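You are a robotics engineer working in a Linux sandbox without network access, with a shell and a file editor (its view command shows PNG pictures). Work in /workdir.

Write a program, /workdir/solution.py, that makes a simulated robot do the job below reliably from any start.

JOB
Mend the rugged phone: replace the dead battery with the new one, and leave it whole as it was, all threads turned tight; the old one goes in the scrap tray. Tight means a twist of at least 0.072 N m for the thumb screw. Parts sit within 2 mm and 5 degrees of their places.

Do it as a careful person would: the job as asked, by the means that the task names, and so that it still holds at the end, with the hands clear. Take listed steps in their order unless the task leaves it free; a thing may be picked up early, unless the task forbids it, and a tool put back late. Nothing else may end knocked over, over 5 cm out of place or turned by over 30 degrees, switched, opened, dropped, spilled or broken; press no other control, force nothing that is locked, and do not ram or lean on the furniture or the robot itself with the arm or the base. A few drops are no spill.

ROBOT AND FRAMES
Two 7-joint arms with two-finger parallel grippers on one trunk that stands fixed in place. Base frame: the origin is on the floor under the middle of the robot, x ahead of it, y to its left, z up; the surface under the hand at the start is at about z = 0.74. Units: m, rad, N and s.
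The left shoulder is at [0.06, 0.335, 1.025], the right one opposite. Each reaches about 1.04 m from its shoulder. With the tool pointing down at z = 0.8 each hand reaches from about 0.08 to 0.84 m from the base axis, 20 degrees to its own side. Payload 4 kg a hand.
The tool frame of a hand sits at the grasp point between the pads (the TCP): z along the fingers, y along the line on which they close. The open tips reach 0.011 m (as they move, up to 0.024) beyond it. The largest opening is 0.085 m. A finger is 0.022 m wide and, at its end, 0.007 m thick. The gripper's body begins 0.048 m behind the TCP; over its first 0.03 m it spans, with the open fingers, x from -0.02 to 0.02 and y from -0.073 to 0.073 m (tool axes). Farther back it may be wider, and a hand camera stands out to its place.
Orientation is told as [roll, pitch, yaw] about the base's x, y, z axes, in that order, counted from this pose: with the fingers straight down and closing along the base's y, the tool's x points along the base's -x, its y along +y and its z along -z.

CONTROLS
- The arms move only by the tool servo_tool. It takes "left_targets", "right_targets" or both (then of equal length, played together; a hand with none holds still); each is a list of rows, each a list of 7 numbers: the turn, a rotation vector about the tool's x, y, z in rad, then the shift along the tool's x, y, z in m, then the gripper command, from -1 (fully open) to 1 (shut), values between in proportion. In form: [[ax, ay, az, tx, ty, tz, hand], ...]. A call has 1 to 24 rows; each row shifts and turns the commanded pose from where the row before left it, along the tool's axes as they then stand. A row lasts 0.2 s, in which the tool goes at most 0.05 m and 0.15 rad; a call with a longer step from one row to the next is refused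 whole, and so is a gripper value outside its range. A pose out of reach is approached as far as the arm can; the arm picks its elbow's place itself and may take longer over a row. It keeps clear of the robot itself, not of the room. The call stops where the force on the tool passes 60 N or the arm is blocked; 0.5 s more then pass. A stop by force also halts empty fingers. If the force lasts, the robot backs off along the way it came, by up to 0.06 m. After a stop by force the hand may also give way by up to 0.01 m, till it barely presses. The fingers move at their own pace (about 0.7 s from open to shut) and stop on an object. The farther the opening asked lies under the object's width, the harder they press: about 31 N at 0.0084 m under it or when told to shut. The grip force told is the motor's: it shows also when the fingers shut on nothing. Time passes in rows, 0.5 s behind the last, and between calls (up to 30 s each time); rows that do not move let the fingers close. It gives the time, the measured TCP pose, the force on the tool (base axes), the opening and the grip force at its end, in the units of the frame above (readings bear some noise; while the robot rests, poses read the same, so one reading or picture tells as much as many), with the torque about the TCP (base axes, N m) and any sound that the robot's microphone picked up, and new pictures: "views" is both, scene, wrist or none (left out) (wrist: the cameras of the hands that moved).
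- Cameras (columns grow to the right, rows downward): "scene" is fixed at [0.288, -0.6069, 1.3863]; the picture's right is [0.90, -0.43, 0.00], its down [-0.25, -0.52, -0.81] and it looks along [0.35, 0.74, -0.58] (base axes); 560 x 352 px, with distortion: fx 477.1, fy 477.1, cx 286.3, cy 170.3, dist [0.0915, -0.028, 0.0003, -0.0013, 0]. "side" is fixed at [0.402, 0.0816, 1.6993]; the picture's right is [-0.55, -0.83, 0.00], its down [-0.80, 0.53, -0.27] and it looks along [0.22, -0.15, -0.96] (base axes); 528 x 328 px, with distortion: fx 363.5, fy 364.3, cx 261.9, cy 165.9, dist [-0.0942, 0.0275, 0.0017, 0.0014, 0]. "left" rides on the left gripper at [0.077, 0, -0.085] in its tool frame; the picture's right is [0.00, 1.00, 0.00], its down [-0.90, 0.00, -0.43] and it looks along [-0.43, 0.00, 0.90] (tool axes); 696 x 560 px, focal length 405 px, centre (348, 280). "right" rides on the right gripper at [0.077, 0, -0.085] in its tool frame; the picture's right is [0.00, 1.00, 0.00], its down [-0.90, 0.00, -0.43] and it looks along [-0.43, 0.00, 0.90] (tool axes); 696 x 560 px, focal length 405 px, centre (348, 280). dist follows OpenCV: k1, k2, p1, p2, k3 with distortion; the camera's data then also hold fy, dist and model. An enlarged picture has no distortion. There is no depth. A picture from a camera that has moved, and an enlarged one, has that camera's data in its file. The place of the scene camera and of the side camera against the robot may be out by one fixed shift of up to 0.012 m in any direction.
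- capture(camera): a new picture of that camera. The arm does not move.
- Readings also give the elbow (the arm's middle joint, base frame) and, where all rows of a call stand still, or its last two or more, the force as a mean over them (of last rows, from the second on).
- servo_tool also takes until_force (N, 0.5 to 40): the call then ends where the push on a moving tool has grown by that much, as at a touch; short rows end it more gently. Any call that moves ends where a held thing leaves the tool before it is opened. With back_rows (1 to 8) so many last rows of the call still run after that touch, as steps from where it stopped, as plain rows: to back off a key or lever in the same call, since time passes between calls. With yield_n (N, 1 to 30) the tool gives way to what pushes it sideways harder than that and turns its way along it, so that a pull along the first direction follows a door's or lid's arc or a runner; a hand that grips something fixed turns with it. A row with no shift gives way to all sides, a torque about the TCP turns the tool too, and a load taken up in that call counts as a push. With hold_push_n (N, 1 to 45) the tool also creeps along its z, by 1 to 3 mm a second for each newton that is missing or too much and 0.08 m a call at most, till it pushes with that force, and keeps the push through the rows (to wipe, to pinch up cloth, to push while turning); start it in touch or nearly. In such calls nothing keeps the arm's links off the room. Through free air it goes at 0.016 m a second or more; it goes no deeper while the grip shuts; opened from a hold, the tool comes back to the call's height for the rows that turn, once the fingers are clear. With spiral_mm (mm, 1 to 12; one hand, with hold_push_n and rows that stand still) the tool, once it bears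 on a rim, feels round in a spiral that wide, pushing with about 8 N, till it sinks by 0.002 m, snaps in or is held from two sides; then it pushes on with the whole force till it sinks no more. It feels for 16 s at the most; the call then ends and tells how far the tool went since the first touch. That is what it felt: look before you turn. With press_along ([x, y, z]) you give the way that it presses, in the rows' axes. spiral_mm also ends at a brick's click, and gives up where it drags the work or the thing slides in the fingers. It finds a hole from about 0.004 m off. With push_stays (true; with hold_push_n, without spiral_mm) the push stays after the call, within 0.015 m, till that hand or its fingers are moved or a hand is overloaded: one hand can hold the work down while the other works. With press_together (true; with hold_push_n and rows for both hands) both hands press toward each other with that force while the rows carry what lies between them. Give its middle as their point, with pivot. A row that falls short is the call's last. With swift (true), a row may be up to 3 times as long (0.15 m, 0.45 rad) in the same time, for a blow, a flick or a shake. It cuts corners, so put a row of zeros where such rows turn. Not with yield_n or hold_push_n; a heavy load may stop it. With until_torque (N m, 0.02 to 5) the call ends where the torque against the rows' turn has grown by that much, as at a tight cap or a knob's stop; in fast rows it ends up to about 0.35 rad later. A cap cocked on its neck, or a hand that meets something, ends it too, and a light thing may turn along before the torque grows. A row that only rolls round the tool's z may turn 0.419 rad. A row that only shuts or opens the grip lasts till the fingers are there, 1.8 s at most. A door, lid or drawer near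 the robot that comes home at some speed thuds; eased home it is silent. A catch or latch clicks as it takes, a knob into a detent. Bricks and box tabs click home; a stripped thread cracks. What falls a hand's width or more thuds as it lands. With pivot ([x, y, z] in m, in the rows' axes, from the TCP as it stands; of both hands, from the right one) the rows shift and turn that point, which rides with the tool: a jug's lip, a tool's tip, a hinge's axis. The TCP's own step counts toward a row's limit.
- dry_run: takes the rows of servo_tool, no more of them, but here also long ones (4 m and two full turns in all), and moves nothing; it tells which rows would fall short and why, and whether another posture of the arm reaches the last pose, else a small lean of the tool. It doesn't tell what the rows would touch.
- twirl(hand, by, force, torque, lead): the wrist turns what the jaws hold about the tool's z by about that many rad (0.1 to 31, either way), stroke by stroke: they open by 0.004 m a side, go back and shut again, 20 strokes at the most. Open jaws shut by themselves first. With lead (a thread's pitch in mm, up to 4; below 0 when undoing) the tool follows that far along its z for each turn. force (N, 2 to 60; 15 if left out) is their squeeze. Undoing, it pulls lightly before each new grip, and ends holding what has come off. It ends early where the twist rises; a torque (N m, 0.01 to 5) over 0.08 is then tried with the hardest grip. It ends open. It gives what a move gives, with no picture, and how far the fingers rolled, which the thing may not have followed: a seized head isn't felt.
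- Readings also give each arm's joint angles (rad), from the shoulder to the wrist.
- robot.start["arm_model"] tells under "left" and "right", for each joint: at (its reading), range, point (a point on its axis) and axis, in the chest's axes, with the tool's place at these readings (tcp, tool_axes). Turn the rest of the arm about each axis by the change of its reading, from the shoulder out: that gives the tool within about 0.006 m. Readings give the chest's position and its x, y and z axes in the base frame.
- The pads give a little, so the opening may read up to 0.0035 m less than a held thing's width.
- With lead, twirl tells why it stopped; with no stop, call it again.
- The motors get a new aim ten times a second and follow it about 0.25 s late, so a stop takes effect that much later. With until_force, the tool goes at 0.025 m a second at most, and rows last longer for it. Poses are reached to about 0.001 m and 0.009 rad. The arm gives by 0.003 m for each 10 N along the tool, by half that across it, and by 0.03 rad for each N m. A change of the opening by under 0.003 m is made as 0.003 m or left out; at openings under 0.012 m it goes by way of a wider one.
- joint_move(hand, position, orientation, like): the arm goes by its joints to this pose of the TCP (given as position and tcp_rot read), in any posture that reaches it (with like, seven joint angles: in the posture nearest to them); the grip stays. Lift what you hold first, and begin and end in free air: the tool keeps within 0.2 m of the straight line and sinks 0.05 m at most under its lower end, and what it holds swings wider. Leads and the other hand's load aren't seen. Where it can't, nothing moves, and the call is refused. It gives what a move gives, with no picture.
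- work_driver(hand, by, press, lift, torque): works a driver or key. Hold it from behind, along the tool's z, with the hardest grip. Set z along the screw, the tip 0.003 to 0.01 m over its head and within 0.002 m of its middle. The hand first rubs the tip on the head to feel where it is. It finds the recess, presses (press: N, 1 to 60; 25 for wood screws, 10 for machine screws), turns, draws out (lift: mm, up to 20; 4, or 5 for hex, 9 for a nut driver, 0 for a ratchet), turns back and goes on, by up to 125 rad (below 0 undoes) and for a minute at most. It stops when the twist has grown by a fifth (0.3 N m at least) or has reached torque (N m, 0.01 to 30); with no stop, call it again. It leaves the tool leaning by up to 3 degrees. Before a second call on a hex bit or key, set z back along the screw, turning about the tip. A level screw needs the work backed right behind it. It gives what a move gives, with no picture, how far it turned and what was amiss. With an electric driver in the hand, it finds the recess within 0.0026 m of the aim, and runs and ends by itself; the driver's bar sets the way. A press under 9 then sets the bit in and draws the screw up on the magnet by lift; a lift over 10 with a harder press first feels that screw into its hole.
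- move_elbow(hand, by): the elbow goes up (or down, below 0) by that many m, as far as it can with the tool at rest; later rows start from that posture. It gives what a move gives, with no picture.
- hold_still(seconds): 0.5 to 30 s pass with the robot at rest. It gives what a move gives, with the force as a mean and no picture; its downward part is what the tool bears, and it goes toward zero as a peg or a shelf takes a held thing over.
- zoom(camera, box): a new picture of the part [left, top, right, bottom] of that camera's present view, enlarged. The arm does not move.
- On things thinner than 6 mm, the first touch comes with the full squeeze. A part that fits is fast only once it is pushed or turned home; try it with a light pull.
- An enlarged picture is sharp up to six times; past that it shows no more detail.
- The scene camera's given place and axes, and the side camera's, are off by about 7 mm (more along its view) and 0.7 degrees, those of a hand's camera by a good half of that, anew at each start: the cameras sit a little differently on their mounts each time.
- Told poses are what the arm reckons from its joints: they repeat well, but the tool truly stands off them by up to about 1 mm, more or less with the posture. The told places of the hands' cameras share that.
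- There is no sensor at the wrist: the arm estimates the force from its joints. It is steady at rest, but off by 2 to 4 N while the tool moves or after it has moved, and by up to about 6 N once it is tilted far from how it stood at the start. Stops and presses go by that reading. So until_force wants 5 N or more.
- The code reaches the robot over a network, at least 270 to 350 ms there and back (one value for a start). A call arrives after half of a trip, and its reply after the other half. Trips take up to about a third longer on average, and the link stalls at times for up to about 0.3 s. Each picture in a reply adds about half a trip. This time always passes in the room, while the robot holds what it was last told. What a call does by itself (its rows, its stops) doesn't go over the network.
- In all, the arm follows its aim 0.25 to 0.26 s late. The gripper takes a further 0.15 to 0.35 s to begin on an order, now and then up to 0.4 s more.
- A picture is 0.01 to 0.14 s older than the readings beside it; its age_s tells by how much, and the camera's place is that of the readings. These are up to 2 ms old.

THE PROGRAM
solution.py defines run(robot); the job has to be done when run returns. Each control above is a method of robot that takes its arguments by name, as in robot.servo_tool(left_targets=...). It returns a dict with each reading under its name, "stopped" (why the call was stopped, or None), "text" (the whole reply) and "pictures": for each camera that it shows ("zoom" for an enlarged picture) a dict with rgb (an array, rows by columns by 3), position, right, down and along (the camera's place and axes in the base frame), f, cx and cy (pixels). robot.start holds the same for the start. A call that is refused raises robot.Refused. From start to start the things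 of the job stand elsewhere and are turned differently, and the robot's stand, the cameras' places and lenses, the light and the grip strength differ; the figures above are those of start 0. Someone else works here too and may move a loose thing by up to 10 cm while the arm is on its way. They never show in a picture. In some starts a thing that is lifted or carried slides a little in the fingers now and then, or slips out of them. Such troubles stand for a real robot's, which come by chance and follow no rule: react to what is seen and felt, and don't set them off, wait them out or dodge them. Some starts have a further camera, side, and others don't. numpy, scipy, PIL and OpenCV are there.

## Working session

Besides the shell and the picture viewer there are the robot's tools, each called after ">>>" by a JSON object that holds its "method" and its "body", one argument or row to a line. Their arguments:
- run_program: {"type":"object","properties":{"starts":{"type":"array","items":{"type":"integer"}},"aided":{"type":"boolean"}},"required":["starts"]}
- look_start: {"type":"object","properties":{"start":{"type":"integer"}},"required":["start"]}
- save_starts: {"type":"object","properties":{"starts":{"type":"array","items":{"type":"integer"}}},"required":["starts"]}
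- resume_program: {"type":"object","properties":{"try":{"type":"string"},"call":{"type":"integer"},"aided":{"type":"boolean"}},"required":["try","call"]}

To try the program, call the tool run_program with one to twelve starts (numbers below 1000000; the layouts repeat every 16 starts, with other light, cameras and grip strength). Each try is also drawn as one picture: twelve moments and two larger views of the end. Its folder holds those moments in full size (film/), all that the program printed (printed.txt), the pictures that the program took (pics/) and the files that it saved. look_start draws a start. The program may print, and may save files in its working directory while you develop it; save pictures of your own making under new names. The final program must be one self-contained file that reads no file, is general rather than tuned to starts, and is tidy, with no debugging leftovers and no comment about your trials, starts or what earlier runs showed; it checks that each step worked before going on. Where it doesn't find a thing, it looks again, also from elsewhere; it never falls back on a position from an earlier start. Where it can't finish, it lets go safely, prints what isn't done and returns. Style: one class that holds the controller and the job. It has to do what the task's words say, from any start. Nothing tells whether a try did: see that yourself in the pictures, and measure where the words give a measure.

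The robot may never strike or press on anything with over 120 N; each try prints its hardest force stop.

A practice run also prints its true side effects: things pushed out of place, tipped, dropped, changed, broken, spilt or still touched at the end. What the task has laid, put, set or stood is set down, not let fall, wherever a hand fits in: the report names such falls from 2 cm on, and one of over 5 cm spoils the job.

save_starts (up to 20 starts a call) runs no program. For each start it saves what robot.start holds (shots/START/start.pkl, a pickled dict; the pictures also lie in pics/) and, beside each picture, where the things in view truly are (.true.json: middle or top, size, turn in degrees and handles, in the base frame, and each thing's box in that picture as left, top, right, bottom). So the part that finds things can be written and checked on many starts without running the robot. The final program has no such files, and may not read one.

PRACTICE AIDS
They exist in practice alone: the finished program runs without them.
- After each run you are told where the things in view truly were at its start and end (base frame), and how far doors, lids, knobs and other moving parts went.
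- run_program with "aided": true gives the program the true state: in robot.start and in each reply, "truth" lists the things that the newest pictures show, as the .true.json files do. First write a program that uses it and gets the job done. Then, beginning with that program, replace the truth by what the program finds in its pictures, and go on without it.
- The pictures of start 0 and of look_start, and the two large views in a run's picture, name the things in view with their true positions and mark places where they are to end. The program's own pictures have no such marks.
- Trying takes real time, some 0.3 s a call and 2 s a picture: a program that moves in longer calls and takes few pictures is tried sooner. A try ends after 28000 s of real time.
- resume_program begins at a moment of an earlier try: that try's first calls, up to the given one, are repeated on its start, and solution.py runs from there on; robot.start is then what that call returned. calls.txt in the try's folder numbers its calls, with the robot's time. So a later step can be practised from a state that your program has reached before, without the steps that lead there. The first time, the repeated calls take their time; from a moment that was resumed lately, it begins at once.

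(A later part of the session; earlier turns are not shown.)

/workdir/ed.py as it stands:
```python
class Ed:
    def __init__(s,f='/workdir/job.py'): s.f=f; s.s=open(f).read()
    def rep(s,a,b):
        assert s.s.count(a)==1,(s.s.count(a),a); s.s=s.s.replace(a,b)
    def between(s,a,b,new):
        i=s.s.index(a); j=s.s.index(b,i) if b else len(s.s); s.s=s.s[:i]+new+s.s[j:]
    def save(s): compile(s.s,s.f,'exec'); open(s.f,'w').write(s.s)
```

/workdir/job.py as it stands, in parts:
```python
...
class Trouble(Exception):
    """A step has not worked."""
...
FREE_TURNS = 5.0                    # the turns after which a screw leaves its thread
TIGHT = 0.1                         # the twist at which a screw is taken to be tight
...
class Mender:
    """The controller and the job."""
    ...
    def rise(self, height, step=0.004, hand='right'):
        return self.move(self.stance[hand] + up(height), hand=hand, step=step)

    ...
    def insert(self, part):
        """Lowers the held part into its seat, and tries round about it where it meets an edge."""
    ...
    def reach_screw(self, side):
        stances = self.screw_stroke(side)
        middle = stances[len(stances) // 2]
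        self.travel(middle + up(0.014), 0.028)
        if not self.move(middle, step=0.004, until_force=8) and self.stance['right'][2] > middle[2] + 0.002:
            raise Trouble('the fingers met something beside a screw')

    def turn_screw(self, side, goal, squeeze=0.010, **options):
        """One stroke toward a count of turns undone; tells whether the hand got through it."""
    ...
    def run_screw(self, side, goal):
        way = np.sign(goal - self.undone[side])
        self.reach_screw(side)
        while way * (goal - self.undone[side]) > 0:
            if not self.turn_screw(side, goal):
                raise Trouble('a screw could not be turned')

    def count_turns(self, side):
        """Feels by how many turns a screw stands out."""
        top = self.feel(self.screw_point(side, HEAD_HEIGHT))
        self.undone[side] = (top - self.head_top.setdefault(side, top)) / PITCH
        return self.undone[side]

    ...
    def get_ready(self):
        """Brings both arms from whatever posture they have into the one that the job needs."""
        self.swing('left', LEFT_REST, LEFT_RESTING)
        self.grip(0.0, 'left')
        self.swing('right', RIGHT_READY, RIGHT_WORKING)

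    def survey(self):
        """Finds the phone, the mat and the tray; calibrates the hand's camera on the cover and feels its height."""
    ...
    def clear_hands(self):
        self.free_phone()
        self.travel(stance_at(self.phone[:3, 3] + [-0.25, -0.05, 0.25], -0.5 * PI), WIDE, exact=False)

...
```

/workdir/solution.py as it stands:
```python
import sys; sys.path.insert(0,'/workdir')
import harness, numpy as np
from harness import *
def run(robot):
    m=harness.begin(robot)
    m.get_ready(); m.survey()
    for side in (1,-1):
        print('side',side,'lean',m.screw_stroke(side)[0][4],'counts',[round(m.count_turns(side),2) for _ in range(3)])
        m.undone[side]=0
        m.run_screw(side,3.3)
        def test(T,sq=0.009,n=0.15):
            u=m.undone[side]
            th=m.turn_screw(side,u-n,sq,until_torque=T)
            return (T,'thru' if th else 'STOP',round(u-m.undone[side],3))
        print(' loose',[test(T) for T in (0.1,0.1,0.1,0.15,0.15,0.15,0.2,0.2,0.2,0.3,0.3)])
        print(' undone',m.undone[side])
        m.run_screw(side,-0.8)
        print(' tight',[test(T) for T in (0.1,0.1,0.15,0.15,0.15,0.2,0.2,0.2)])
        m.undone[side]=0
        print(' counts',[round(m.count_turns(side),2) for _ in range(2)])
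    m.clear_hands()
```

>>> {"method": "run_program", "body": {
  "starts": [1008,4],
  "aided": true
}}

```text
start 1008: the program ran to its end; ended at 663 s after 273 calls; force stops 0; side effects: none; picture: runs/090_start1008/film.png
truly, at the start (base frame, m): new battery middle [0.683, -0.166, 0.747], turned -86.0 degrees; back cover middle [0.669, -0.02, 0.769], turned -90.0 degrees; thumb screw middle [0.61, -0.02, 0.775], turned -90.0 degrees; thumb screw middle [0.728, -0.02, 0.775], turned -90.0 degrees; fix scrap top [0.516, -0.033, 0.744], turned -90.0 degrees; scrap tray middle [0.516, -0.033, 0.755], turned -90.0 degrees; rugged phone middle [0.678, -0.02, 0.762], turned -90.0 degrees
truly, at the end (base frame, m): new battery middle [0.683, -0.166, 0.747], turned -86.0 degrees; back cover middle [0.669, -0.02, 0.769], turned -90.0 degrees; thumb screw middle [0.61, -0.019, 0.775], turned -114.0 degrees; thumb screw middle [0.728, -0.02, 0.775], turned -117.0 degrees; fix scrap top [0.516, -0.033, 0.744], turned -90.0 degrees; scrap tray middle [0.516, -0.033, 0.755], turned -90.0 degrees; rugged phone middle [0.678, -0.02, 0.762], turned -90.0 degrees
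side 1 lean 0.25 counts [np.float64(0.0), np.float64(-0.29), np.float64(-0.29)]
 loose [(0.1, 'STOP', np.float64(0.136)), (0.1, 'STOP', np.float64(0.075)), (0.1, 'STOP', np.float64(0.126)), (0.15, 'thru', np.float64(0.164)), (0.15, 'thru', np.float64(0.164)), (0.15, 'thru', np.float64(0.164)), (0.2, 'thru', np.float64(0.164)), (0.2, 'thru', np.float64(0.164)), (0.2, 'thru', np.float64(0.164)), (0.3, 'thru', np.float64(0.164)), (0.3, 'thru', np.float64(0.164))]
 undone 1.6744919112271366
 tight [(0.1, 'STOP', np.float64(0.005)), (0.1, 'STOP', np.float64(0.003)), (0.15, 'STOP', np.float64(0.036)), (0.15, 'STOP', np.float64(0.009)), (0.15, 'STOP', np.float64(0.011)), (0.2, 'STOP', np.float64(0.011)), (0.2, 'thru', np.float64(0.164)), (0.2, 'STOP', np.float64(0.094))]
 counts [np.float64(-0.31), np.float64(-0.16)]
side -1 lean 0.0 counts [np.float64(0.0), np.float64(-0.14), np.float64(0.0)]
 loose [(0.1, 'thru', np.float64(0.191)), (0.1, 'thru', np.float64(0.191)), (0.1, 'thru', np.float64(0.191)), (0.15, 'thru', np.float64(0.191)), (0.15, 'thru', np.float64(0.191)), (0.15, 'thru', np.float64(0.191)), (0.2, 'thru', np.float64(0.191)), (0.2, 'thru', np.float64(0.191)), (0.2, 'thru', np.float64(0.191)), (0.3, 'thru', np.float64(0.191)), (0.3, 'thru', np.float64(0.191))]
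 undone 1.20655362357966
 tight [(0.1, 'STOP', np.float64(0.144)), (0.1, 'STOP', np.float64(0.047)), (0.15, 'STOP', np.float64(0.131)), (0.15, 'thru', np.float64(0.191)), (0.15, 'STOP', np.float64(0.027)), (0.2, 'thru', np.float64(0.191)), (0.2, 'STOP', np.float64(0.147)), (0.2, 'STOP', np.float64(0.063))]
 counts [np.float64(0.0), np.float64(-0.14)]

start 4: the program ran to its end; ended at 687 s after 276 calls; force stops 0; side effects: none; picture: runs/090_start4/film.png
truly, at the start (base frame, m): new battery middle [0.747, -0.286, 0.747], turned -65.0 degrees; back cover middle [0.719, -0.07, 0.769], turned -90.0 degrees; thumb screw middle [0.66, -0.07, 0.775], turned -90.0 degrees; thumb screw middle [0.778, -0.07, 0.775], turned -90.0 degrees; fix scrap top [0.718, 0.12, 0.744], turned -90.0 degrees; rugged phone middle [0.728, -0.07, 0.762], turned -90.0 degrees; scrap tray middle [0.718, 0.12, 0.755], turned -90.0 degrees
truly, at the end (base frame, m): new battery middle [0.747, -0.286, 0.747], turned -65.0 degrees; back cover middle [0.719, -0.069, 0.769], turned -90.0 degrees; thumb screw middle [0.66, -0.069, 0.775], turned -120.0 degrees; thumb screw middle [0.778, -0.069, 0.775], turned -124.0 degrees; fix scrap top [0.718, 0.12, 0.744], turned -90.0 degrees; rugged phone middle [0.728, -0.069, 0.762], turned -90.0 degrees
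side 1 lean 0.45 counts [np.float64(0.0), np.float64(0.29), np.float64(0.14)]
 loose [(0.1, 'thru', np.float64(0.164)), (0.1, 'STOP', np.float64(0.163)), (0.1, 'STOP', np.float64(0.164)), (0.15, 'thru', np.float64(0.164)), (0.15, 'thru', np.float64(0.164)), (0.15, 'STOP', np.float64(0.081)), (0.2, 'thru', np.float64(0.164)), (0.2, 'thru', np.float64(0.164)), (0.2, 'thru', np.float64(0.164)), (0.3, 'thru', np.float64(0.164)), (0.3, 'thru', np.float64(0.164))]
 undone 1.6040588925158827
 tight [(0.1, 'STOP', np.float64(0.005)), (0.1, 'thru', np.float64(0.164)), (0.15, 'STOP', np.float64(0.026)), (0.15, 'thru', np.float64(0.164)), (0.15, 'STOP', np.float64(0.03)), (0.2, 'STOP', np.float64(0.048)), (0.2, 'STOP', np.float64(0.031)), (0.2, 'STOP', np.float64(0.049))]
 counts [np.float64(0.26), np.float64(0.4)]
side -1 lean 0.0 counts [np.float64(0.0), np.float64(0.29), np.float64(0.29)]
 loose [(0.1, 'thru', np.float64(0.191)), (0.1, 'thru', np.float64(0.191)), (0.1, 'STOP', np.float64(0.149)), (0.15, 'thru', np.float64(0.191)), (0.15, 'thru', np.float64(0.191)), (0.15, 'thru', np.float64(0.191)), (0.2, 'STOP', np.float64(0.127)), (0.2, 'STOP', np.float64(0.167)), (0.2, 'thru', np.float64(0.191)), (0.3, 'thru', np.float64(0.191)), (0.3, 'thru', np.float64(0.191))]
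 undone 1.334063138207223
 tight [(0.1, 'STOP', np.float64(0.01)), (0.1, 'STOP', np.float64(0.023)), (0.15, 'STOP', np.float64(0.033)), (0.15, 'STOP', np.float64(0.058)), (0.15, 'STOP', np.float64(0.019)), (0.2, 'STOP', np.float64(0.021)), (0.2, 'STOP', np.float64(0.023)), (0.2, 'STOP', np.float64(0.055))]
 counts [np.float64(0.0), np.float64(-0.0)]
```

```bash
cd /workdir; grep -h ">turn_screw" runs/0[6-8]*/log.txt | awk -F, '{print $3}' | sort | uniq -c; grep -h -B1 "until_torque" runs/0[6-8]*/log.txt | grep -v until_torque | grep -o " g=[0-9.]*" | tr -d ' g=' | sort -n | awk '{a[NR]=$1} END{print NR,a[1],a[int(NR/10)],a[int(NR/2)],a[int(NR*0.9)],a[NR]}'; grep -l -i "crack" runs/*/log.txt | head; grep -h "until_torque" runs/090_start1008/log.txt | cut -c1-150 | tail -19
```

```text
   2551 
      7  0.0080)
     90  0.0090)
97 15.0 17.2 23.1 30.8 40.7
      [198] r3 {'until_torque': 0.1} t=494.9 p=[0.6115, -0.0193, 0.8031] e=[ 1.4 -0.2 -0.1] r=[-0.003, 0.0, 1.052] F=[3.8, -0.2, -0.5] Tz=-0.08 w=0.01
      [201] r3 {'until_torque': 0.1} t=500.5 p=[0.611, -0.0193, 0.8039] e=[ 0.9 -0.2  0.8] r=[-0.001, 0.002, 1.056] F=[2.7, -2.8, 0.4] Tz=-0.16 w=0.01
      [204] r3 {'until_torque': 0.1} t=506.4 p=[0.611, -0.0195, 0.8045] e=[ 0.9 -0.4  1.6] r=[-0.002, 0.003, 1.054] F=[2.3, -1.5, 0.7] Tz=-0.11 w=0.01
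      [207] r3 {'until_torque': 0.15} t=512.7 p=[0.6108, -0.0198, 0.8035] e=[ 0.7 -0.7  0.7] r=[-0.003, 0.002, 1.058] F=[2.4, -1.6, 1.3] Tz=-0.07 w=0.
      [210] r3 {'until_torque': 0.15} t=519.1 p=[0.6111, -0.0194, 0.8042] e=[ 1.  -0.3  1.5] r=[0.0, -0.002, 1.059] F=[1.5, -1.8, 2.5] Tz=-0.07 w=0.01
      [213] r3 {'until_torque': 0.15} t=525.2 p=[0.6108, -0.0195, 0.8038] e=[ 0.7 -0.4  1.3] r=[-0.002, -0.004, 1.058] F=[2.2, -3.0, 3.3] Tz=-0.04 w=0
      [216] r3 {'until_torque': 0.2} t=531.3 p=[0.6108, -0.0198, 0.804] e=[ 0.7 -0.7  1.6] r=[0.0, -0.004, 1.056] F=[0.4, -1.4, 2.6] Tz=-0.05 w=0.0156
      [219] r3 {'until_torque': 0.2} t=537.4 p=[0.6111, -0.0195, 0.8033] e=[ 1.  -0.4  1. ] r=[-0.004, 0.002, 1.056] F=[2.2, -2.1, 0.5] Tz=-0.08 w=0.0
      [222] r3 {'until_torque': 0.2} t=543.7 p=[0.6107, -0.0193, 0.803] e=[ 0.6 -0.2  0.9] r=[-0.003, 0.002, 1.056] F=[3.7, -1.4, 1.3] Tz=-0.07 w=0.01
      [225] r3 {'until_torque': 0.3} t=549.4 p=[0.6108, -0.0196, 0.8034] e=[ 0.7 -0.5  1.4] r=[-0.002, 0.002, 1.059] F=[1.2, -2.8, 3.2] Tz=-0.14 w=0.0
      [228] r3 {'until_torque': 0.3} t=556.0 p=[0.6109, -0.0193, 0.8026] e=[ 0.8 -0.2  0.7] r=[-0.002, 0.002, 1.052] F=[3.5, -3.9, -0.3] Tz=-0.18 w=0.
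      [242] r3 {'until_torque': 0.1} t=600.7 p=[0.6108, -0.0192, 0.8015] e=[ 0.7 -0.1  0.6] r=[0.0, 0.002, 1.349] F=[2.2, -3.3, 0.3] Tz=-0.09 w=0.0152
      [245] r3 {'until_torque': 0.1} t=606.1 p=[0.6097, -0.0187, 0.8014] e=[-0.4  0.3  0.5] r=[-0.004, -0.005, 1.955] F=[1.7, 0.4, 0.2] Tz=-0.21 w=0.0
      [248] r3 {'until_torque': 0.15} t=611.4 p=[0.6104, -0.0199, 0.8018] e=[ 0.2 -0.9  0.9] r=[0.002, -0.003, 1.431] F=[1.3, 0.1, 1.0] Tz=-0.2 w=0.01
      [251] r3 {'until_torque': 0.15} t=617.7 p=[0.6111, -0.0191, 0.8019] e=[ 1.  -0.1  1. ] r=[-0.002, -0.004, 1.06] F=[1.1, -2.0, 1.4] Tz=-0.17 w=0.
      [254] r3 {'until_torque': 0.15} t=623.5 p=[0.6102, -0.0198, 0.8008] e=[ 0.1 -0.8 -0.1] r=[0.003, 0.0, 2.082] F=[0.1, 0.4, -0.6] Tz=-0.09 w=0.015
      [257] r3 {'until_torque': 0.2} t=629.4 p=[0.6111, -0.0195, 0.8024] e=[ 0.9 -0.4  1.5] r=[-0.004, 0.002, 1.054] F=[0.5, -1.7, 1.8] Tz=-0.15 w=0.0
      [260] r3 {'until_torque': 0.2} t=636.3 p=[0.6107, -0.0195, 0.8017] e=[ 0.5 -0.4  0.8] r=[-0.002, -0.003, 1.33] F=[2.1, -1.0, 1.6] Tz=-0.02 w=0.0
      [263] r3 {'until_torque': 0.2} t=642.2 p=[0.6101, -0.0189, 0.8015] e=[-0.1  0.2  0.6] r=[-0.002, -0.007, 1.854] F=[1.2, 0.4, -0.7] Tz=-0.19 w=0.
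```

```bash
cd /workdir; cat > /tmp/a.py <<'EOF'
import glob,re,numpy as np
rows=[]
for f in sorted(glob.glob('runs/0[6-8]*/log.txt')):
    L=open(f).read().split('\n')
    for i,l in enumerate(L):
        if 'until_torque' in l and ' r' in L[i-1] and 'g=' in L[i-1]:
            g=float(re.search(r' g=([\d.]+)',L[i-1]).group(1))
            r0=eval(re.search(r' r=(\[.*?\])',L[i-1]).group(1)); r1=eval(re.search(r' r=(\[.*?\])',l).group(1))
            d=((r0[2]-r1[2]+1)%(2*np.pi)-1)/(2*np.pi)
            rows.append((g,round(d,3),'torque grew' in l,round(r0[1],2),L[i-2].strip()[-8:],f.split('/')[1]))
rows.sort()
for r in rows: print(*r)
print(np.mean([r[2] and r[1]<0.06 for r in rows]))
EOF
python /tmp/a.py | awk 'NR<=34 || NR>=90'
```

```text
15.0 0.191 False 0.0  0.0090) 067_start177
15.3 0.034 True 0.25  0.0090) 062_start173
15.6 0.004 True 0.45  0.0090) 062_start171
15.9 0.002 True 0.0  0.0090) 062_start171
16.0 0.099 True 0.0  0.0090) 083_start42
16.4 0.008 True -0.0  0.0090) 062_start173
16.6 0.011 True -0.0  0.0090) 067_start177
16.7 0.01 True -0.0  0.0090) 083_start42
17.2 0.011 True 0.25  0.0090) 083_start0
17.4 0.005 True 0.0  0.0090) 062_start168
17.6 0.19 False 0.0  0.0090) 062_start168
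18.0 0.022 True 0.25  0.0090) 083_start29
18.9 0.149 True 0.4  0.0090) 083_start2
19.3 0.056 True 0.0  0.0090) 062_start170
19.5 0.005 True -0.0  0.0090) 062_start170
19.5 0.015 True 0.0  0.0090) 062_start167
19.5 0.052 True 0.0  0.0080) 062_start168
20.0 0.016 True 0.0  0.0090) 069_start196
20.2 0.014 True -0.0  0.0090) 069_start199
20.2 0.183 True 0.0  0.0090) 083_start31
20.4 0.03 True 0.0  0.0090) 083_start11
20.4 0.053 True 0.46  0.0090) 083_start11
20.5 0.039 True 0.0  0.0090) 069_start199
20.6 0.19 False -0.0  0.0090) 062_start167
20.7 0.088 True -0.0  0.0090) 067_start179
20.8 0.032 True 0.46  0.0090) 069_start196
21.0 0.005 True 0.0  0.0090) 062_start160
21.0 0.01 True 0.2  0.0090) 083_start9
21.0 0.015 True 0.4  0.0090) 069_start207
21.0 0.031 True -0.0  0.0090) 069_start200
21.0 0.041 True 0.0  0.0080) 067_start177
21.1 0.04 True 0.21  0.0090) 067_start185
21.4 0.01 True -0.0  0.0090) 069_start207
21.4 0.022 True 0.01  0.0090) 067_start185
33.3 0.02 True -0.0  0.0090) 069_start201
33.5 0.025 True -0.0  0.0090) 069_start206
34.0 0.001 True 0.19  0.0090) 069_start201
34.1 0.008 True 0.0  0.0090) 069_start206
34.2 0.0 True 0.43  0.0090) 067_start178
34.8 0.013 True -0.0  0.0090) 067_start178
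40.7 0.002 True -0.0  0.0090) 062_start164
40.7 0.162 False 0.45  0.0090) 062_start164
0.8247422680412371
```

```bash
cd /workdir; cat > /tmp/e.py <<'EOF'
from ed import Ed
e=Ed()
e.rep("""            if self.count_turns(side) > FREE_TURNS - doubt:
                return
""","""            if self.count_turns(side) > FREE_TURNS - doubt:
                self.undone[side] = FREE_TURNS
                return
""")
e.between("    def tighten_screw(self, side):","    # ------------------------------------------------------------------------ the steps",'''    def resists(self, side, squeeze):
        """Turns a screw on; tells whether the twist rose at once. A late rise may be the arm's own friction."""
        before = self.undone[side]
        stopped = not self.turn_screw(side, before - 0.15, squeeze, until_torque=TIGHT)
        return stopped and before - self.undone[side] < 0.06

    def tighten_screw(self, side):
        """Runs a screw down, turns on until the pads slip on its head, and feels twice for the twist."""
        reckoned = self.undone[side]
        if not -2 < self.count_turns(side) < 8:
            raise Trouble('a screw does not stand in the cover')
        self.undone[side] = max(self.undone[side], reckoned)
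        if self.undone[side] > 0.7:
            self.run_screw(side, -0.2)
            if self.count_turns(side) > 1.8:
                raise Trouble('a screw has not gone down')
        self.run_screw(side, min(self.undone[side], 0) - 0.8)
        rises = 0
        for squeeze in np.linspace(0.009, 0.007, 8):
            rises += self.resists(side, squeeze)
            if rises == 2:
                return
        raise Trouble('a screw does not get tight')

''')
e.save()
EOF
PYTHONPATH=/workdir python /tmp/e.py; awk 'length>120' job.py; diff job.py job_v10.py; cp job.py job_v11.py; cp job.py solution.py
```

```text
589c589
<         self.touch(stance[:3] - [0, 0, doubt + 0.003])      # aimed low, so that a second touch must bear it out
---
>         self.touch(stance[:3] - [0, 0, doubt])
1024d1023
<                 self.undone[side] = FREE_TURNS
1028,1033d1026
<     def resists(self, side, squeeze):
<         """Turns a screw on; tells whether the twist rose at once. A late rise may be the arm's own friction."""
<         before = self.undone[side]
<         stopped = not self.turn_screw(side, before - 0.15, squeeze, until_torque=TIGHT)
<         return stopped and before - self.undone[side] < 0.06
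< 
1035,1036c1028
<         """Runs a screw down, turns on until the pads slip on its head, and feels twice for the twist."""
<         reckoned = self.undone[side]
---
>         """Runs a screw down, turns on until the pads slip on its head, and feels for the twist."""
1039d1030
<         self.undone[side] = max(self.undone[side], reckoned)
1045,1050c1036,1038
<         rises = 0
<         for squeeze in np.linspace(0.009, 0.007, 8):
<             rises += self.resists(side, squeeze)
<             if rises == 2:
<                 return
<         raise Trouble('a screw does not get tight')
---
>         if all(self.turn_screw(side, self.undone[side] - 0.15, squeeze, until_torque=TIGHT)
>                for squeeze in (0.009, 0.008, 0.008, 0.007)):
>             raise Trouble('a screw does not get tight')
```

>>> {"method": "run_program", "body": {
  "starts": [248,249,250,251,252,253,254,255,256,257,258,260]
}}

```text
start 248: the program ran to its end; ended at 1037 s after 410 calls; force stops 0; side effects: none; picture: runs/091_start248/film.png
truly, at the start (base frame, m): new battery middle [0.589, -0.229, 0.753], turned -102.0 degrees; back cover middle [0.619, -0.07, 0.769], turned -90.0 degrees; thumb screw middle [0.56, -0.07, 0.775], turned -90.0 degrees; thumb screw middle [0.678, -0.07, 0.775], turned -90.0 degrees; fix scrap top [0.618, 0.12, 0.744], turned -90.0 degrees; scrap tray middle [0.618, 0.12, 0.755], turned -90.0 degrees; rugged phone middle [0.628, -0.07, 0.762], turned -90.0 degrees; leaflet middle [0.869, -0.015, 0.873], turned -88.0 degrees
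truly, at the end (base frame, m): new battery middle [0.611, -0.069, 0.76], turned -90.0 degrees; back cover middle [0.62, -0.069, 0.769], turned -90.0 degrees; thumb screw middle [0.56, -0.069, 0.775], turned -4.0 degrees; thumb screw middle [0.678, -0.07, 0.775], turned 2.0 degrees; dead battery middle [0.623, 0.095, 0.747], turned -92.0 degrees; fix scrap top [0.618, 0.121, 0.744], turned -90.0 degrees; rugged phone middle [0.628, -0.07, 0.762], turned -90.0 degrees; scrap tray middle [0.618, 0.121, 0.755], turned -90.0 degrees
Trouble: the dead battery slipped out of the fingers.
Trouble: the bracket has slid in the fingers.
The phone is mended.

start 249: the program ran to its end; ended at 1166 s after 449 calls; force stops 0; side effects: none; picture: runs/091_start249/film.png
truly, at the start (base frame, m): new battery middle [0.627, -0.174, 0.747], turned -84.0 degrees; back cover middle [0.619, 0.03, 0.769], turned -90.0 degrees; thumb screw middle [0.56, 0.03, 0.775], turned -90.0 degrees; thumb screw middle [0.678, 0.03, 0.775], turned -90.0 degrees; fix scrap top [0.618, 0.22, 0.744], turned -90.0 degrees; scrap tray middle [0.618, 0.22, 0.755], turned -90.0 degrees; rugged phone middle [0.628, 0.03, 0.762], turned -90.0 degrees
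truly, at the end (base frame, m): new battery middle [0.611, 0.031, 0.76], turned -90.0 degrees; back cover middle [0.618, 0.031, 0.769], turned -90.0 degrees; thumb screw middle [0.56, 0.03, 0.775], turned -8.0 degrees; thumb screw middle [0.678, 0.03, 0.775], turned -20.0 degrees; dead battery middle [0.625, 0.221, 0.747], turned -135.0 degrees; fix scrap top [0.618, 0.22, 0.744], turned -90.0 degrees; rugged phone middle [0.628, 0.03, 0.762], turned -90.0 degrees; scrap tray middle [0.618, 0.22, 0.755], turned -90.0 degrees
Trouble: the new battery slipped out of the fingers.
The phone is mended.

start 250: the program ran to its end; ended at 1004 s after 390 calls; force stops 0; side effects: none; picture: runs/091_start250/film.png
truly, at the start (base frame, m): new battery middle [0.635, -0.201, 0.747], turned -87.0 degrees; back cover middle [0.619, -0.02, 0.769], turned -90.0 degrees; thumb screw middle [0.56, -0.02, 0.775], turned -90.0 degrees; thumb screw middle [0.678, -0.02, 0.775], turned -90.0 degrees; fix scrap top [0.618, 0.17, 0.744], turned -90.0 degrees; scrap tray middle [0.618, 0.17, 0.755], turned -90.0 degrees; rugged phone middle [0.628, -0.02, 0.762], turned -90.0 degrees; leaflet middle [0.858, 0.052, 0.873], turned -91.0 degrees
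truly, at the end (base frame, m): new battery middle [0.611, -0.019, 0.76], turned -90.0 degrees; back cover middle [0.619, -0.019, 0.769], turned -90.0 degrees; thumb screw middle [0.56, -0.019, 0.775], turned -5.0 degrees; thumb screw middle [0.678, -0.02, 0.775], turned 5.0 degrees; dead battery middle [0.623, 0.173, 0.747], turned -138.0 degrees; fix scrap top [0.618, 0.17, 0.744], turned -90.0 degrees; rugged phone middle [0.628, -0.02, 0.762], turned -90.0 degrees; scrap tray middle [0.618, 0.17, 0.755], turned -90.0 degrees
The phone is mended.

start 251: the program ran to its end; ended at 1179 s after 461 calls; force stops 0; side effects: none; picture: runs/091_start251/film.png
truly, at the start (base frame, m): new battery middle [0.767, -0.273, 0.747], turned -122.0 degrees; back cover middle [0.719, -0.07, 0.769], turned -90.0 degrees; thumb screw middle [0.66, -0.07, 0.775], turned -90.0 degrees; thumb screw middle [0.778, -0.07, 0.775], turned -90.0 degrees; fix scrap top [0.718, 0.12, 0.744], turned -90.0 degrees; scrap tray middle [0.718, 0.12, 0.755], turned -90.0 degrees
truly, at the end (base frame, m): new battery middle [0.711, -0.069, 0.76], turned -90.0 degrees; back cover middle [0.719, -0.069, 0.769], turned -90.0 degrees; thumb screw middle [0.659, -0.069, 0.775], turned -6.0 degrees; thumb screw middle [0.777, -0.069, 0.775], turned 33.0 degrees; dead battery middle [0.728, 0.122, 0.747], turned -146.0 degrees; fix scrap top [0.718, 0.12, 0.744], turned -90.0 degrees; rugged phone middle [0.727, -0.069, 0.762], turned -90.0 degrees
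The phone is mended.

start 252: the program ran to its end; ended at 949 s after 368 calls; force stops 0; side effects: none; picture: runs/091_start252/film.png
truly, at the start (base frame, m): new battery middle [0.638, -0.173, 0.747], turned -113.0 degrees; back cover middle [0.619, -0.02, 0.769], turned -90.0 degrees; thumb screw middle [0.56, -0.02, 0.775], turned -90.0 degrees; thumb screw middle [0.678, -0.02, 0.775], turned -90.0 degrees; fix scrap top [0.618, 0.17, 0.744], turned -90.0 degrees; scrap tray middle [0.618, 0.17, 0.755], turned -90.0 degrees; rugged phone middle [0.628, -0.02, 0.762], turned -90.0 degrees; leaflet middle [0.863, -0.026, 0.873], turned -86.0 degrees
truly, at the end (base frame, m): new battery middle [0.612, -0.02, 0.76], turned -90.0 degrees; back cover middle [0.62, -0.019, 0.769], turned -90.0 degrees; thumb screw middle [0.561, -0.02, 0.775], turned -8.0 degrees; thumb screw middle [0.679, -0.019, 0.775], turned -8.0 degrees; dead battery middle [0.626, 0.171, 0.747], turned -138.0 degrees; fix scrap top [0.618, 0.17, 0.744], turned -90.0 degrees; rugged phone middle [0.629, -0.02, 0.762], turned -90.0 degrees; scrap tray middle [0.618, 0.17, 0.755], turned -90.0 degrees
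The phone is mended.

start 253: the program ran to its end; ended at 1113 s after 425 calls; force stops 0; side effects: none; picture: runs/091_start253/film.png
truly, at the start (base frame, m): new battery middle [0.677, -0.19, 0.747], turned -76.0 degrees; back cover middle [0.669, -0.02, 0.769], turned -90.0 degrees; thumb screw middle [0.61, -0.02, 0.775], turned -90.0 degrees; thumb screw middle [0.728, -0.02, 0.775], turned -90.0 degrees; fix scrap top [0.668, 0.17, 0.744], turned -90.0 degrees; scrap tray middle [0.668, 0.17, 0.755], turned -90.0 degrees; rugged phone middle [0.678, -0.02, 0.762], turned -90.0 degrees
truly, at the end (base frame, m): new battery middle [0.661, -0.019, 0.76], turned -91.0 degrees; back cover middle [0.669, -0.02, 0.769], turned -90.0 degrees; thumb screw middle [0.61, -0.019, 0.775], turned -6.0 degrees; thumb screw middle [0.728, -0.02, 0.775], turned -15.0 degrees; dead battery middle [0.676, 0.174, 0.747], turned -140.0 degrees; fix scrap top [0.668, 0.17, 0.744], turned -90.0 degrees; rugged phone middle [0.678, -0.02, 0.762], turned -90.0 degrees; scrap tray middle [0.668, 0.17, 0.755], turned -90.0 degrees
The phone is mended.

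start 254: the program ran to its end; ended at 990 s after 381 calls; force stops 0; side effects: none; picture: runs/091_start254/film.png
truly, at the start (base frame, m): new battery middle [0.674, -0.215, 0.747], turned -109.0 degrees; back cover middle [0.619, -0.02, 0.769], turned -90.0 degrees; thumb screw middle [0.56, -0.02, 0.775], turned -90.0 degrees; thumb screw middle [0.678, -0.02, 0.775], turned -90.0 degrees; fix scrap top [0.618, 0.17, 0.744], turned -90.0 degrees; scrap tray middle [0.618, 0.17, 0.755], turned -90.0 degrees; rugged phone middle [0.628, -0.02, 0.762], turned -90.0 degrees; leaflet middle [0.849, 0.052, 0.873], turned -87.0 degrees
truly, at the end (base frame, m): new battery middle [0.612, -0.02, 0.76], turned -90.0 degrees; back cover middle [0.62, -0.02, 0.769], turned -90.0 degrees; thumb screw middle [0.56, -0.019, 0.775], turned -3.0 degrees; thumb screw middle [0.678, -0.02, 0.775], turned 1.0 degrees; dead battery middle [0.625, 0.171, 0.747], turned -138.0 degrees; fix scrap top [0.618, 0.17, 0.744], turned -90.0 degrees; rugged phone middle [0.628, -0.02, 0.762], turned -90.0 degrees; scrap tray middle [0.618, 0.17, 0.755], turned -90.0 degrees
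Trouble: the cover slipped out of the fingers.
Trouble: the new battery slipped out of the fingers.
The phone is mended.

start 255: the program ran to its end; ended at 1194 s after 470 calls; force stops 0; side effects: none; picture: runs/091_start255/film.png
truly, at the start (base frame, m): new battery middle [0.664, -0.176, 0.747], turned -92.0 degrees; back cover middle [0.669, 0.03, 0.769], turned -90.0 degrees; thumb screw middle [0.61, 0.03, 0.775], turned -90.0 degrees; thumb screw middle [0.728, 0.03, 0.775], turned -90.0 degrees; fix scrap top [0.668, 0.22, 0.744], turned -90.0 degrees; scrap tray middle [0.668, 0.22, 0.755], turned -90.0 degrees; rugged phone middle [0.678, 0.03, 0.762], turned -90.0 degrees
truly, at the end (base frame, m): new battery middle [0.662, 0.03, 0.76], turned -91.0 degrees; back cover middle [0.67, 0.031, 0.769], turned -90.0 degrees; thumb screw middle [0.61, 0.031, 0.775], turned -14.0 degrees; thumb screw middle [0.728, 0.03, 0.775], turned -1.0 degrees; dead battery middle [0.678, 0.222, 0.747], turned -138.0 degrees; fix scrap top [0.668, 0.22, 0.744], turned -90.0 degrees; rugged phone middle [0.678, 0.03, 0.762], turned -90.0 degrees; scrap tray middle [0.668, 0.22, 0.755], turned -90.0 degrees
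The phone is mended.

start 256: the program ran to its end; ended at 1076 s after 424 calls; force stops 0; side effects: none; picture: runs/091_start256/film.png
truly, at the start (base frame, m): new battery middle [0.683, -0.166, 0.747], turned -86.0 degrees; back cover middle [0.669, -0.02, 0.769], turned -90.0 degrees; thumb screw middle [0.61, -0.02, 0.775], turned -90.0 degrees; thumb screw middle [0.728, -0.02, 0.775], turned -90.0 degrees; fix scrap top [0.516, -0.033, 0.744], turned -90.0 degrees; scrap tray middle [0.516, -0.033, 0.755], turned -90.0 degrees; rugged phone middle [0.678, -0.02, 0.762], turned -90.0 degrees
truly, at the end (base frame, m): new battery middle [0.662, -0.019, 0.76], turned -91.0 degrees; back cover middle [0.67, -0.02, 0.769], turned -90.0 degrees; thumb screw middle [0.61, -0.019, 0.775], turned -6.0 degrees; thumb screw middle [0.728, -0.02, 0.775], turned -18.0 degrees; dead battery middle [0.522, -0.03, 0.747], turned -90.0 degrees; fix scrap top [0.516, -0.033, 0.744], turned -90.0 degrees; scrap tray middle [0.516, -0.033, 0.755], turned -90.0 degrees; rugged phone middle [0.678, -0.02, 0.762], turned -90.0 degrees
The phone is mended.

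start 257: the program ran to its end; ended at 1005 s after 375 calls; force stops 0; side effects: none; picture: runs/091_start257/film.png
truly, at the start (base frame, m): new battery middle [0.627, -0.193, 0.747], turned -125.0 degrees; back cover middle [0.619, -0.02, 0.769], turned -90.0 degrees; thumb screw middle [0.56, -0.02, 0.775], turned -90.0 degrees; thumb screw middle [0.678, -0.02, 0.775], turned -90.0 degrees; fix scrap top [0.618, 0.17, 0.744], turned -90.0 degrees; scrap tray middle [0.618, 0.17, 0.755], turned -90.0 degrees; rugged phone middle [0.628, -0.02, 0.762], turned -90.0 degrees; leaflet middle [0.846, -0.05, 0.873], turned -84.0 degrees
truly, at the end (base frame, m): new battery middle [0.611, -0.02, 0.76], turned -90.0 degrees; back cover middle [0.619, -0.02, 0.769], turned -91.0 degrees; thumb screw middle [0.56, -0.019, 0.775], turned -5.0 degrees; thumb screw middle [0.678, -0.02, 0.775], turned -1.0 degrees; dead battery middle [0.624, 0.173, 0.747], turned -138.0 degrees; fix scrap top [0.618, 0.17, 0.744], turned -90.0 degrees; rugged phone middle [0.628, -0.02, 0.762], turned -90.0 degrees; scrap tray middle [0.618, 0.17, 0.755], turned -90.0 degrees
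The phone is mended.

start 258: the program ran to its end; ended at 1212 s after 479 calls; force stops 0; side effects: none; picture: runs/091_start258/film.png
truly, at the start (base frame, m): new battery middle [0.735, -0.181, 0.747], turned -58.0 degrees; back cover middle [0.669, 0.03, 0.769], turned -90.0 degrees; thumb screw middle [0.61, 0.03, 0.775], turned -90.0 degrees; thumb screw middle [0.728, 0.03, 0.775], turned -90.0 degrees; fix scrap top [0.668, 0.22, 0.744], turned -90.0 degrees; rugged phone middle [0.678, 0.03, 0.762], turned -90.0 degrees; scrap tray middle [0.668, 0.22, 0.755], turned -90.0 degrees
truly, at the end (base frame, m): new battery middle [0.661, 0.031, 0.76], turned -90.0 degrees; back cover middle [0.668, 0.03, 0.769], turned -90.0 degrees; thumb screw middle [0.609, 0.03, 0.775], turned -6.0 degrees; thumb screw middle [0.727, 0.031, 0.775], turned -12.0 degrees; dead battery middle [0.677, 0.224, 0.747], turned -138.0 degrees; fix scrap top [0.668, 0.22, 0.744], turned -90.0 degrees; rugged phone middle [0.677, 0.03, 0.762], turned -90.0 degrees; scrap tray middle [0.668, 0.22, 0.755], turned -90.0 degrees
The phone is mended.

start 260: the program ran to its end; ended at 1198 s after 454 calls; force stops 0; side effects: none; picture: runs/091_start260/film.png
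truly, at the start (base frame, m): new battery middle [0.747, -0.286, 0.747], turned -65.0 degrees; back cover middle [0.719, -0.07, 0.769], turned -90.0 degrees; thumb screw middle [0.66, -0.07, 0.775], turned -90.0 degrees; thumb screw middle [0.778, -0.07, 0.775], turned -90.0 degrees; fix scrap top [0.718, 0.12, 0.744], turned -90.0 degrees; scrap tray middle [0.718, 0.12, 0.755], turned -90.0 degrees; rugged phone middle [0.728, -0.07, 0.762], turned -90.0 degrees
truly, at the end (base frame, m): new battery middle [0.711, -0.07, 0.76], turned -90.0 degrees; back cover middle [0.72, -0.07, 0.769], turned -90.0 degrees; thumb screw middle [0.66, -0.069, 0.775], turned -3.0 degrees; thumb screw middle [0.778, -0.07, 0.775], turned -5.0 degrees; dead battery middle [0.727, 0.124, 0.747], turned -145.0 degrees; fix scrap top [0.718, 0.12, 0.744], turned -90.0 degrees; rugged phone middle [0.728, -0.07, 0.762], turned -90.0 degrees
Trouble: the cover slipped out of the fingers.
The phone is mended.
```

View /workdir/runs/091_start251/film.png

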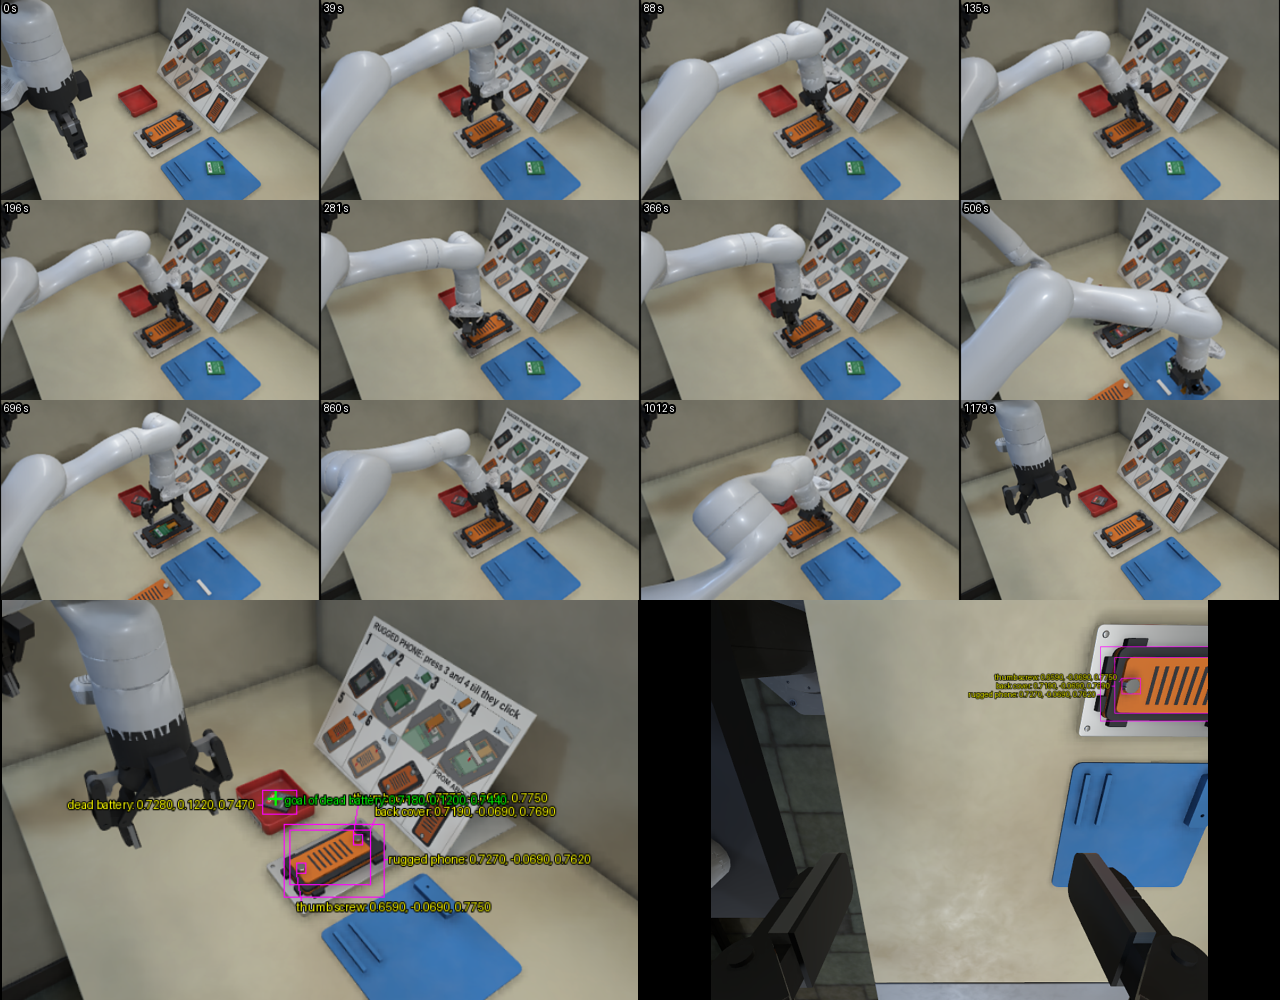

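```bash
cd /workdir; tail -125 runs/091_start251/calls.txt | awk '{printf "%s:%.1f ", $1, $2-p; p=$2} END{print ""}'; tail -3 runs/091_start251/calls.txt; head -30 runs/089_start1008/solution.py
```

```text
337:800.8 338:3.4 339:3.9 340:1.4 341:4.9 342:3.7 343:2.2 344:4.9 345:3.8 346:1.6 347:4.8 348:3.8 349:1.4 350:4.3 351:3.8 352:1.4 353:5.8 354:3.8 355:2.2 356:4.7 357:3.6 358:1.6 359:5.3 360:3.6 361:2.2 362:4.4 363:3.7 364:1.4 365:4.6 366:3.7 367:1.4 368:4.9 369:3.6 370:1.4 371:5.6 372:3.6 373:2.2 374:4.5 375:3.6 376:1.5 377:4.9 378:3.6 379:1.5 380:5.0 381:3.6 382:2.2 383:5.0 384:3.6 385:1.4 386:3.1 387:2.2 388:1.4 389:2.7 390:2.3 391:1.7 392:1.6 393:2.5 394:1.8 395:3.3 396:3.6 397:1.5 398:4.2 399:3.8 400:1.4 401:3.7 402:2.4 403:1.4 404:3.7 405:2.8 406:1.4 407:2.9 408:1.5 409:1.4 410:2.7 411:1.1 412:1.4 413:2.4 414:2.3 415:1.6 416:1.6 417:2.4 418:1.8 419:4.9 420:6.1 421:1.6 422:6.7 423:6.0 424:1.4 425:6.6 426:5.9 427:1.4 428:6.5 429:5.7 430:1.6 431:6.9 432:5.7 433:1.4 434:6.8 435:6.0 436:1.2 437:3.6 438:2.2 439:1.4 440:3.4 441:2.3 442:1.6 443:1.6 444:2.4 445:1.8 446:4.4 447:5.7 448:1.4 449:2.8 450:2.0 451:1.4 452:3.2 453:1.1 454:1.4 455:1.8 456:1.4 457:1.4 458:2.3 459:1.1 460:1.4 461:4.1 
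459 1173.5 s servo_tool
460 1174.9 s servo_tool
461 1179.0 s servo_tool
import sys; sys.path.insert(0,'/workdir')
from job import *
def run(robot):
    m=Mender(robot)
    def screws():
        r=robot.capture(camera='right')
        return [(t['name'][:5],t['centre'],t['yaw'],t['tilt'],list(t.values())[5:6]) for t in r['truth'] if t['name'] in('thumb screw','back cover','rugged phone')]
    m.follow('right')
    m.travel(stance_at((0.6097,-0.019,0.80),-PI),0.03)
    print('before',screws())
    m.move(stance_at((0.6097,-0.019,0.7765),-PI),step=0.005)
    for tq in (0.072,0.09,0.16):
        m.reply=robot.twirl(hand='right',by=1.5,force=15,torque=tq,lead=0.7)
        txt=[l[:200] for l in m.reply['text'].split('\n') if not l.startswith(('left_','right_','chest','clock','right joints','left joints','stops so far'))]
        print(' ',tq,txt,screws())
    m.follow('right'); m.opening['right']=0.03; m.rise(0.06,0.02)
```

```bash
cd /workdir; cat > solution.py <<'EOF'
import sys; sys.path.insert(0,'/workdir')
from job import *
def run(robot):
    m=Mender(robot)
    def screws():
        r=robot.capture(camera='right')
        return [(t['centre'],t['yaw']) for t in r['truth'] if t['name'] in('thumb screw',)]
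    m.get_ready(); m.survey()
    m.reach_screw(1)
    print('before',screws())
    for sq in (0.010,0.010,0.009):
        m.undone[1]=0
        m.turn_screw(1,-0.3,sq)
        print('after stroke',sq,m.undone[1],screws())
    m.undone[1]=0
    m.turn_screw(1,0.3)
    print('after undoing stroke',m.undone[1],screws())
    m.run_screw(1,-0.7)
    print('retightened',m.undone[1],screws())
    m.rise(0.03)
    m.clear_hands()
EOF
```

```text
(no output)
```

>>> {"method": "resume_program", "body": {
  "try": "091_start251",
  "call": 461,
  "aided": true
}}

```text
start 251: the program ran to its end; ended at 1347 s after 71 calls; force stops 0; side effects: none; picture: runs/092_start251/film.png
truly, at the start (base frame, m): new battery middle [0.767, -0.273, 0.747], turned -122.0 degrees; back cover middle [0.719, -0.07, 0.769], turned -90.0 degrees; thumb screw middle [0.66, -0.07, 0.775], turned -90.0 degrees; thumb screw middle [0.778, -0.07, 0.775], turned -90.0 degrees; fix scrap top [0.718, 0.12, 0.744], turned -90.0 degrees; scrap tray middle [0.718, 0.12, 0.755], turned -90.0 degrees
truly, at the end (base frame, m): new battery middle [0.711, -0.07, 0.76], turned -90.0 degrees; back cover middle [0.719, -0.069, 0.769], turned -90.0 degrees; thumb screw middle [0.66, -0.069, 0.775], turned -6.0 degrees; thumb screw middle [0.778, -0.07, 0.775], turned 32.0 degrees; dead battery middle [0.728, 0.122, 0.747], turned -146.0 degrees; fix scrap top [0.718, 0.12, 0.744], turned -90.0 degrees; rugged phone middle [0.728, -0.069, 0.762], turned -90.0 degrees
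before [([0.659, -0.069, 0.775], -6.0), ([0.777, -0.069, 0.775], 33.0)]
after stroke 0.01 -0.3041450962486125 [([0.661, -0.069, 0.775], -6.0), ([0.779, -0.069, 0.775], 32.0)]
after stroke 0.01 -0.3041450962486125 [([0.661, -0.069, 0.775], -6.0), ([0.779, -0.069, 0.775], 31.0)]
after stroke 0.009 -0.3041450962486125 [([0.66, -0.069, 0.775], -6.0), ([0.778, -0.069, 0.775], 31.0)]
after undoing stroke 0.3041450962486125 [([0.66, -0.069, 0.775], -5.0), ([0.778, -0.069, 0.775], 35.0)]
retightened -0.7018732990352596 [([0.66, -0.069, 0.775], -6.0), ([0.778, -0.07, 0.775], 32.0)]
```

```bash
cd /workdir; cp job.py solution.py; cmp job.py job_v11.py
```

```text
(no output)
```

```bash
cd /workdir; cmp job.py solution.py && echo same; grep -n -i -E "open\(|pickle|truth|harness|debug|trial|import " solution.py; python -m pyflakes solution.py 2>/dev/null
```

```text
same
11:from collections import namedtuple
13:import cv2
14:import numpy as np
15:from scipy.optimize import least_squares
16:from scipy.spatial.transform import Rotation
```

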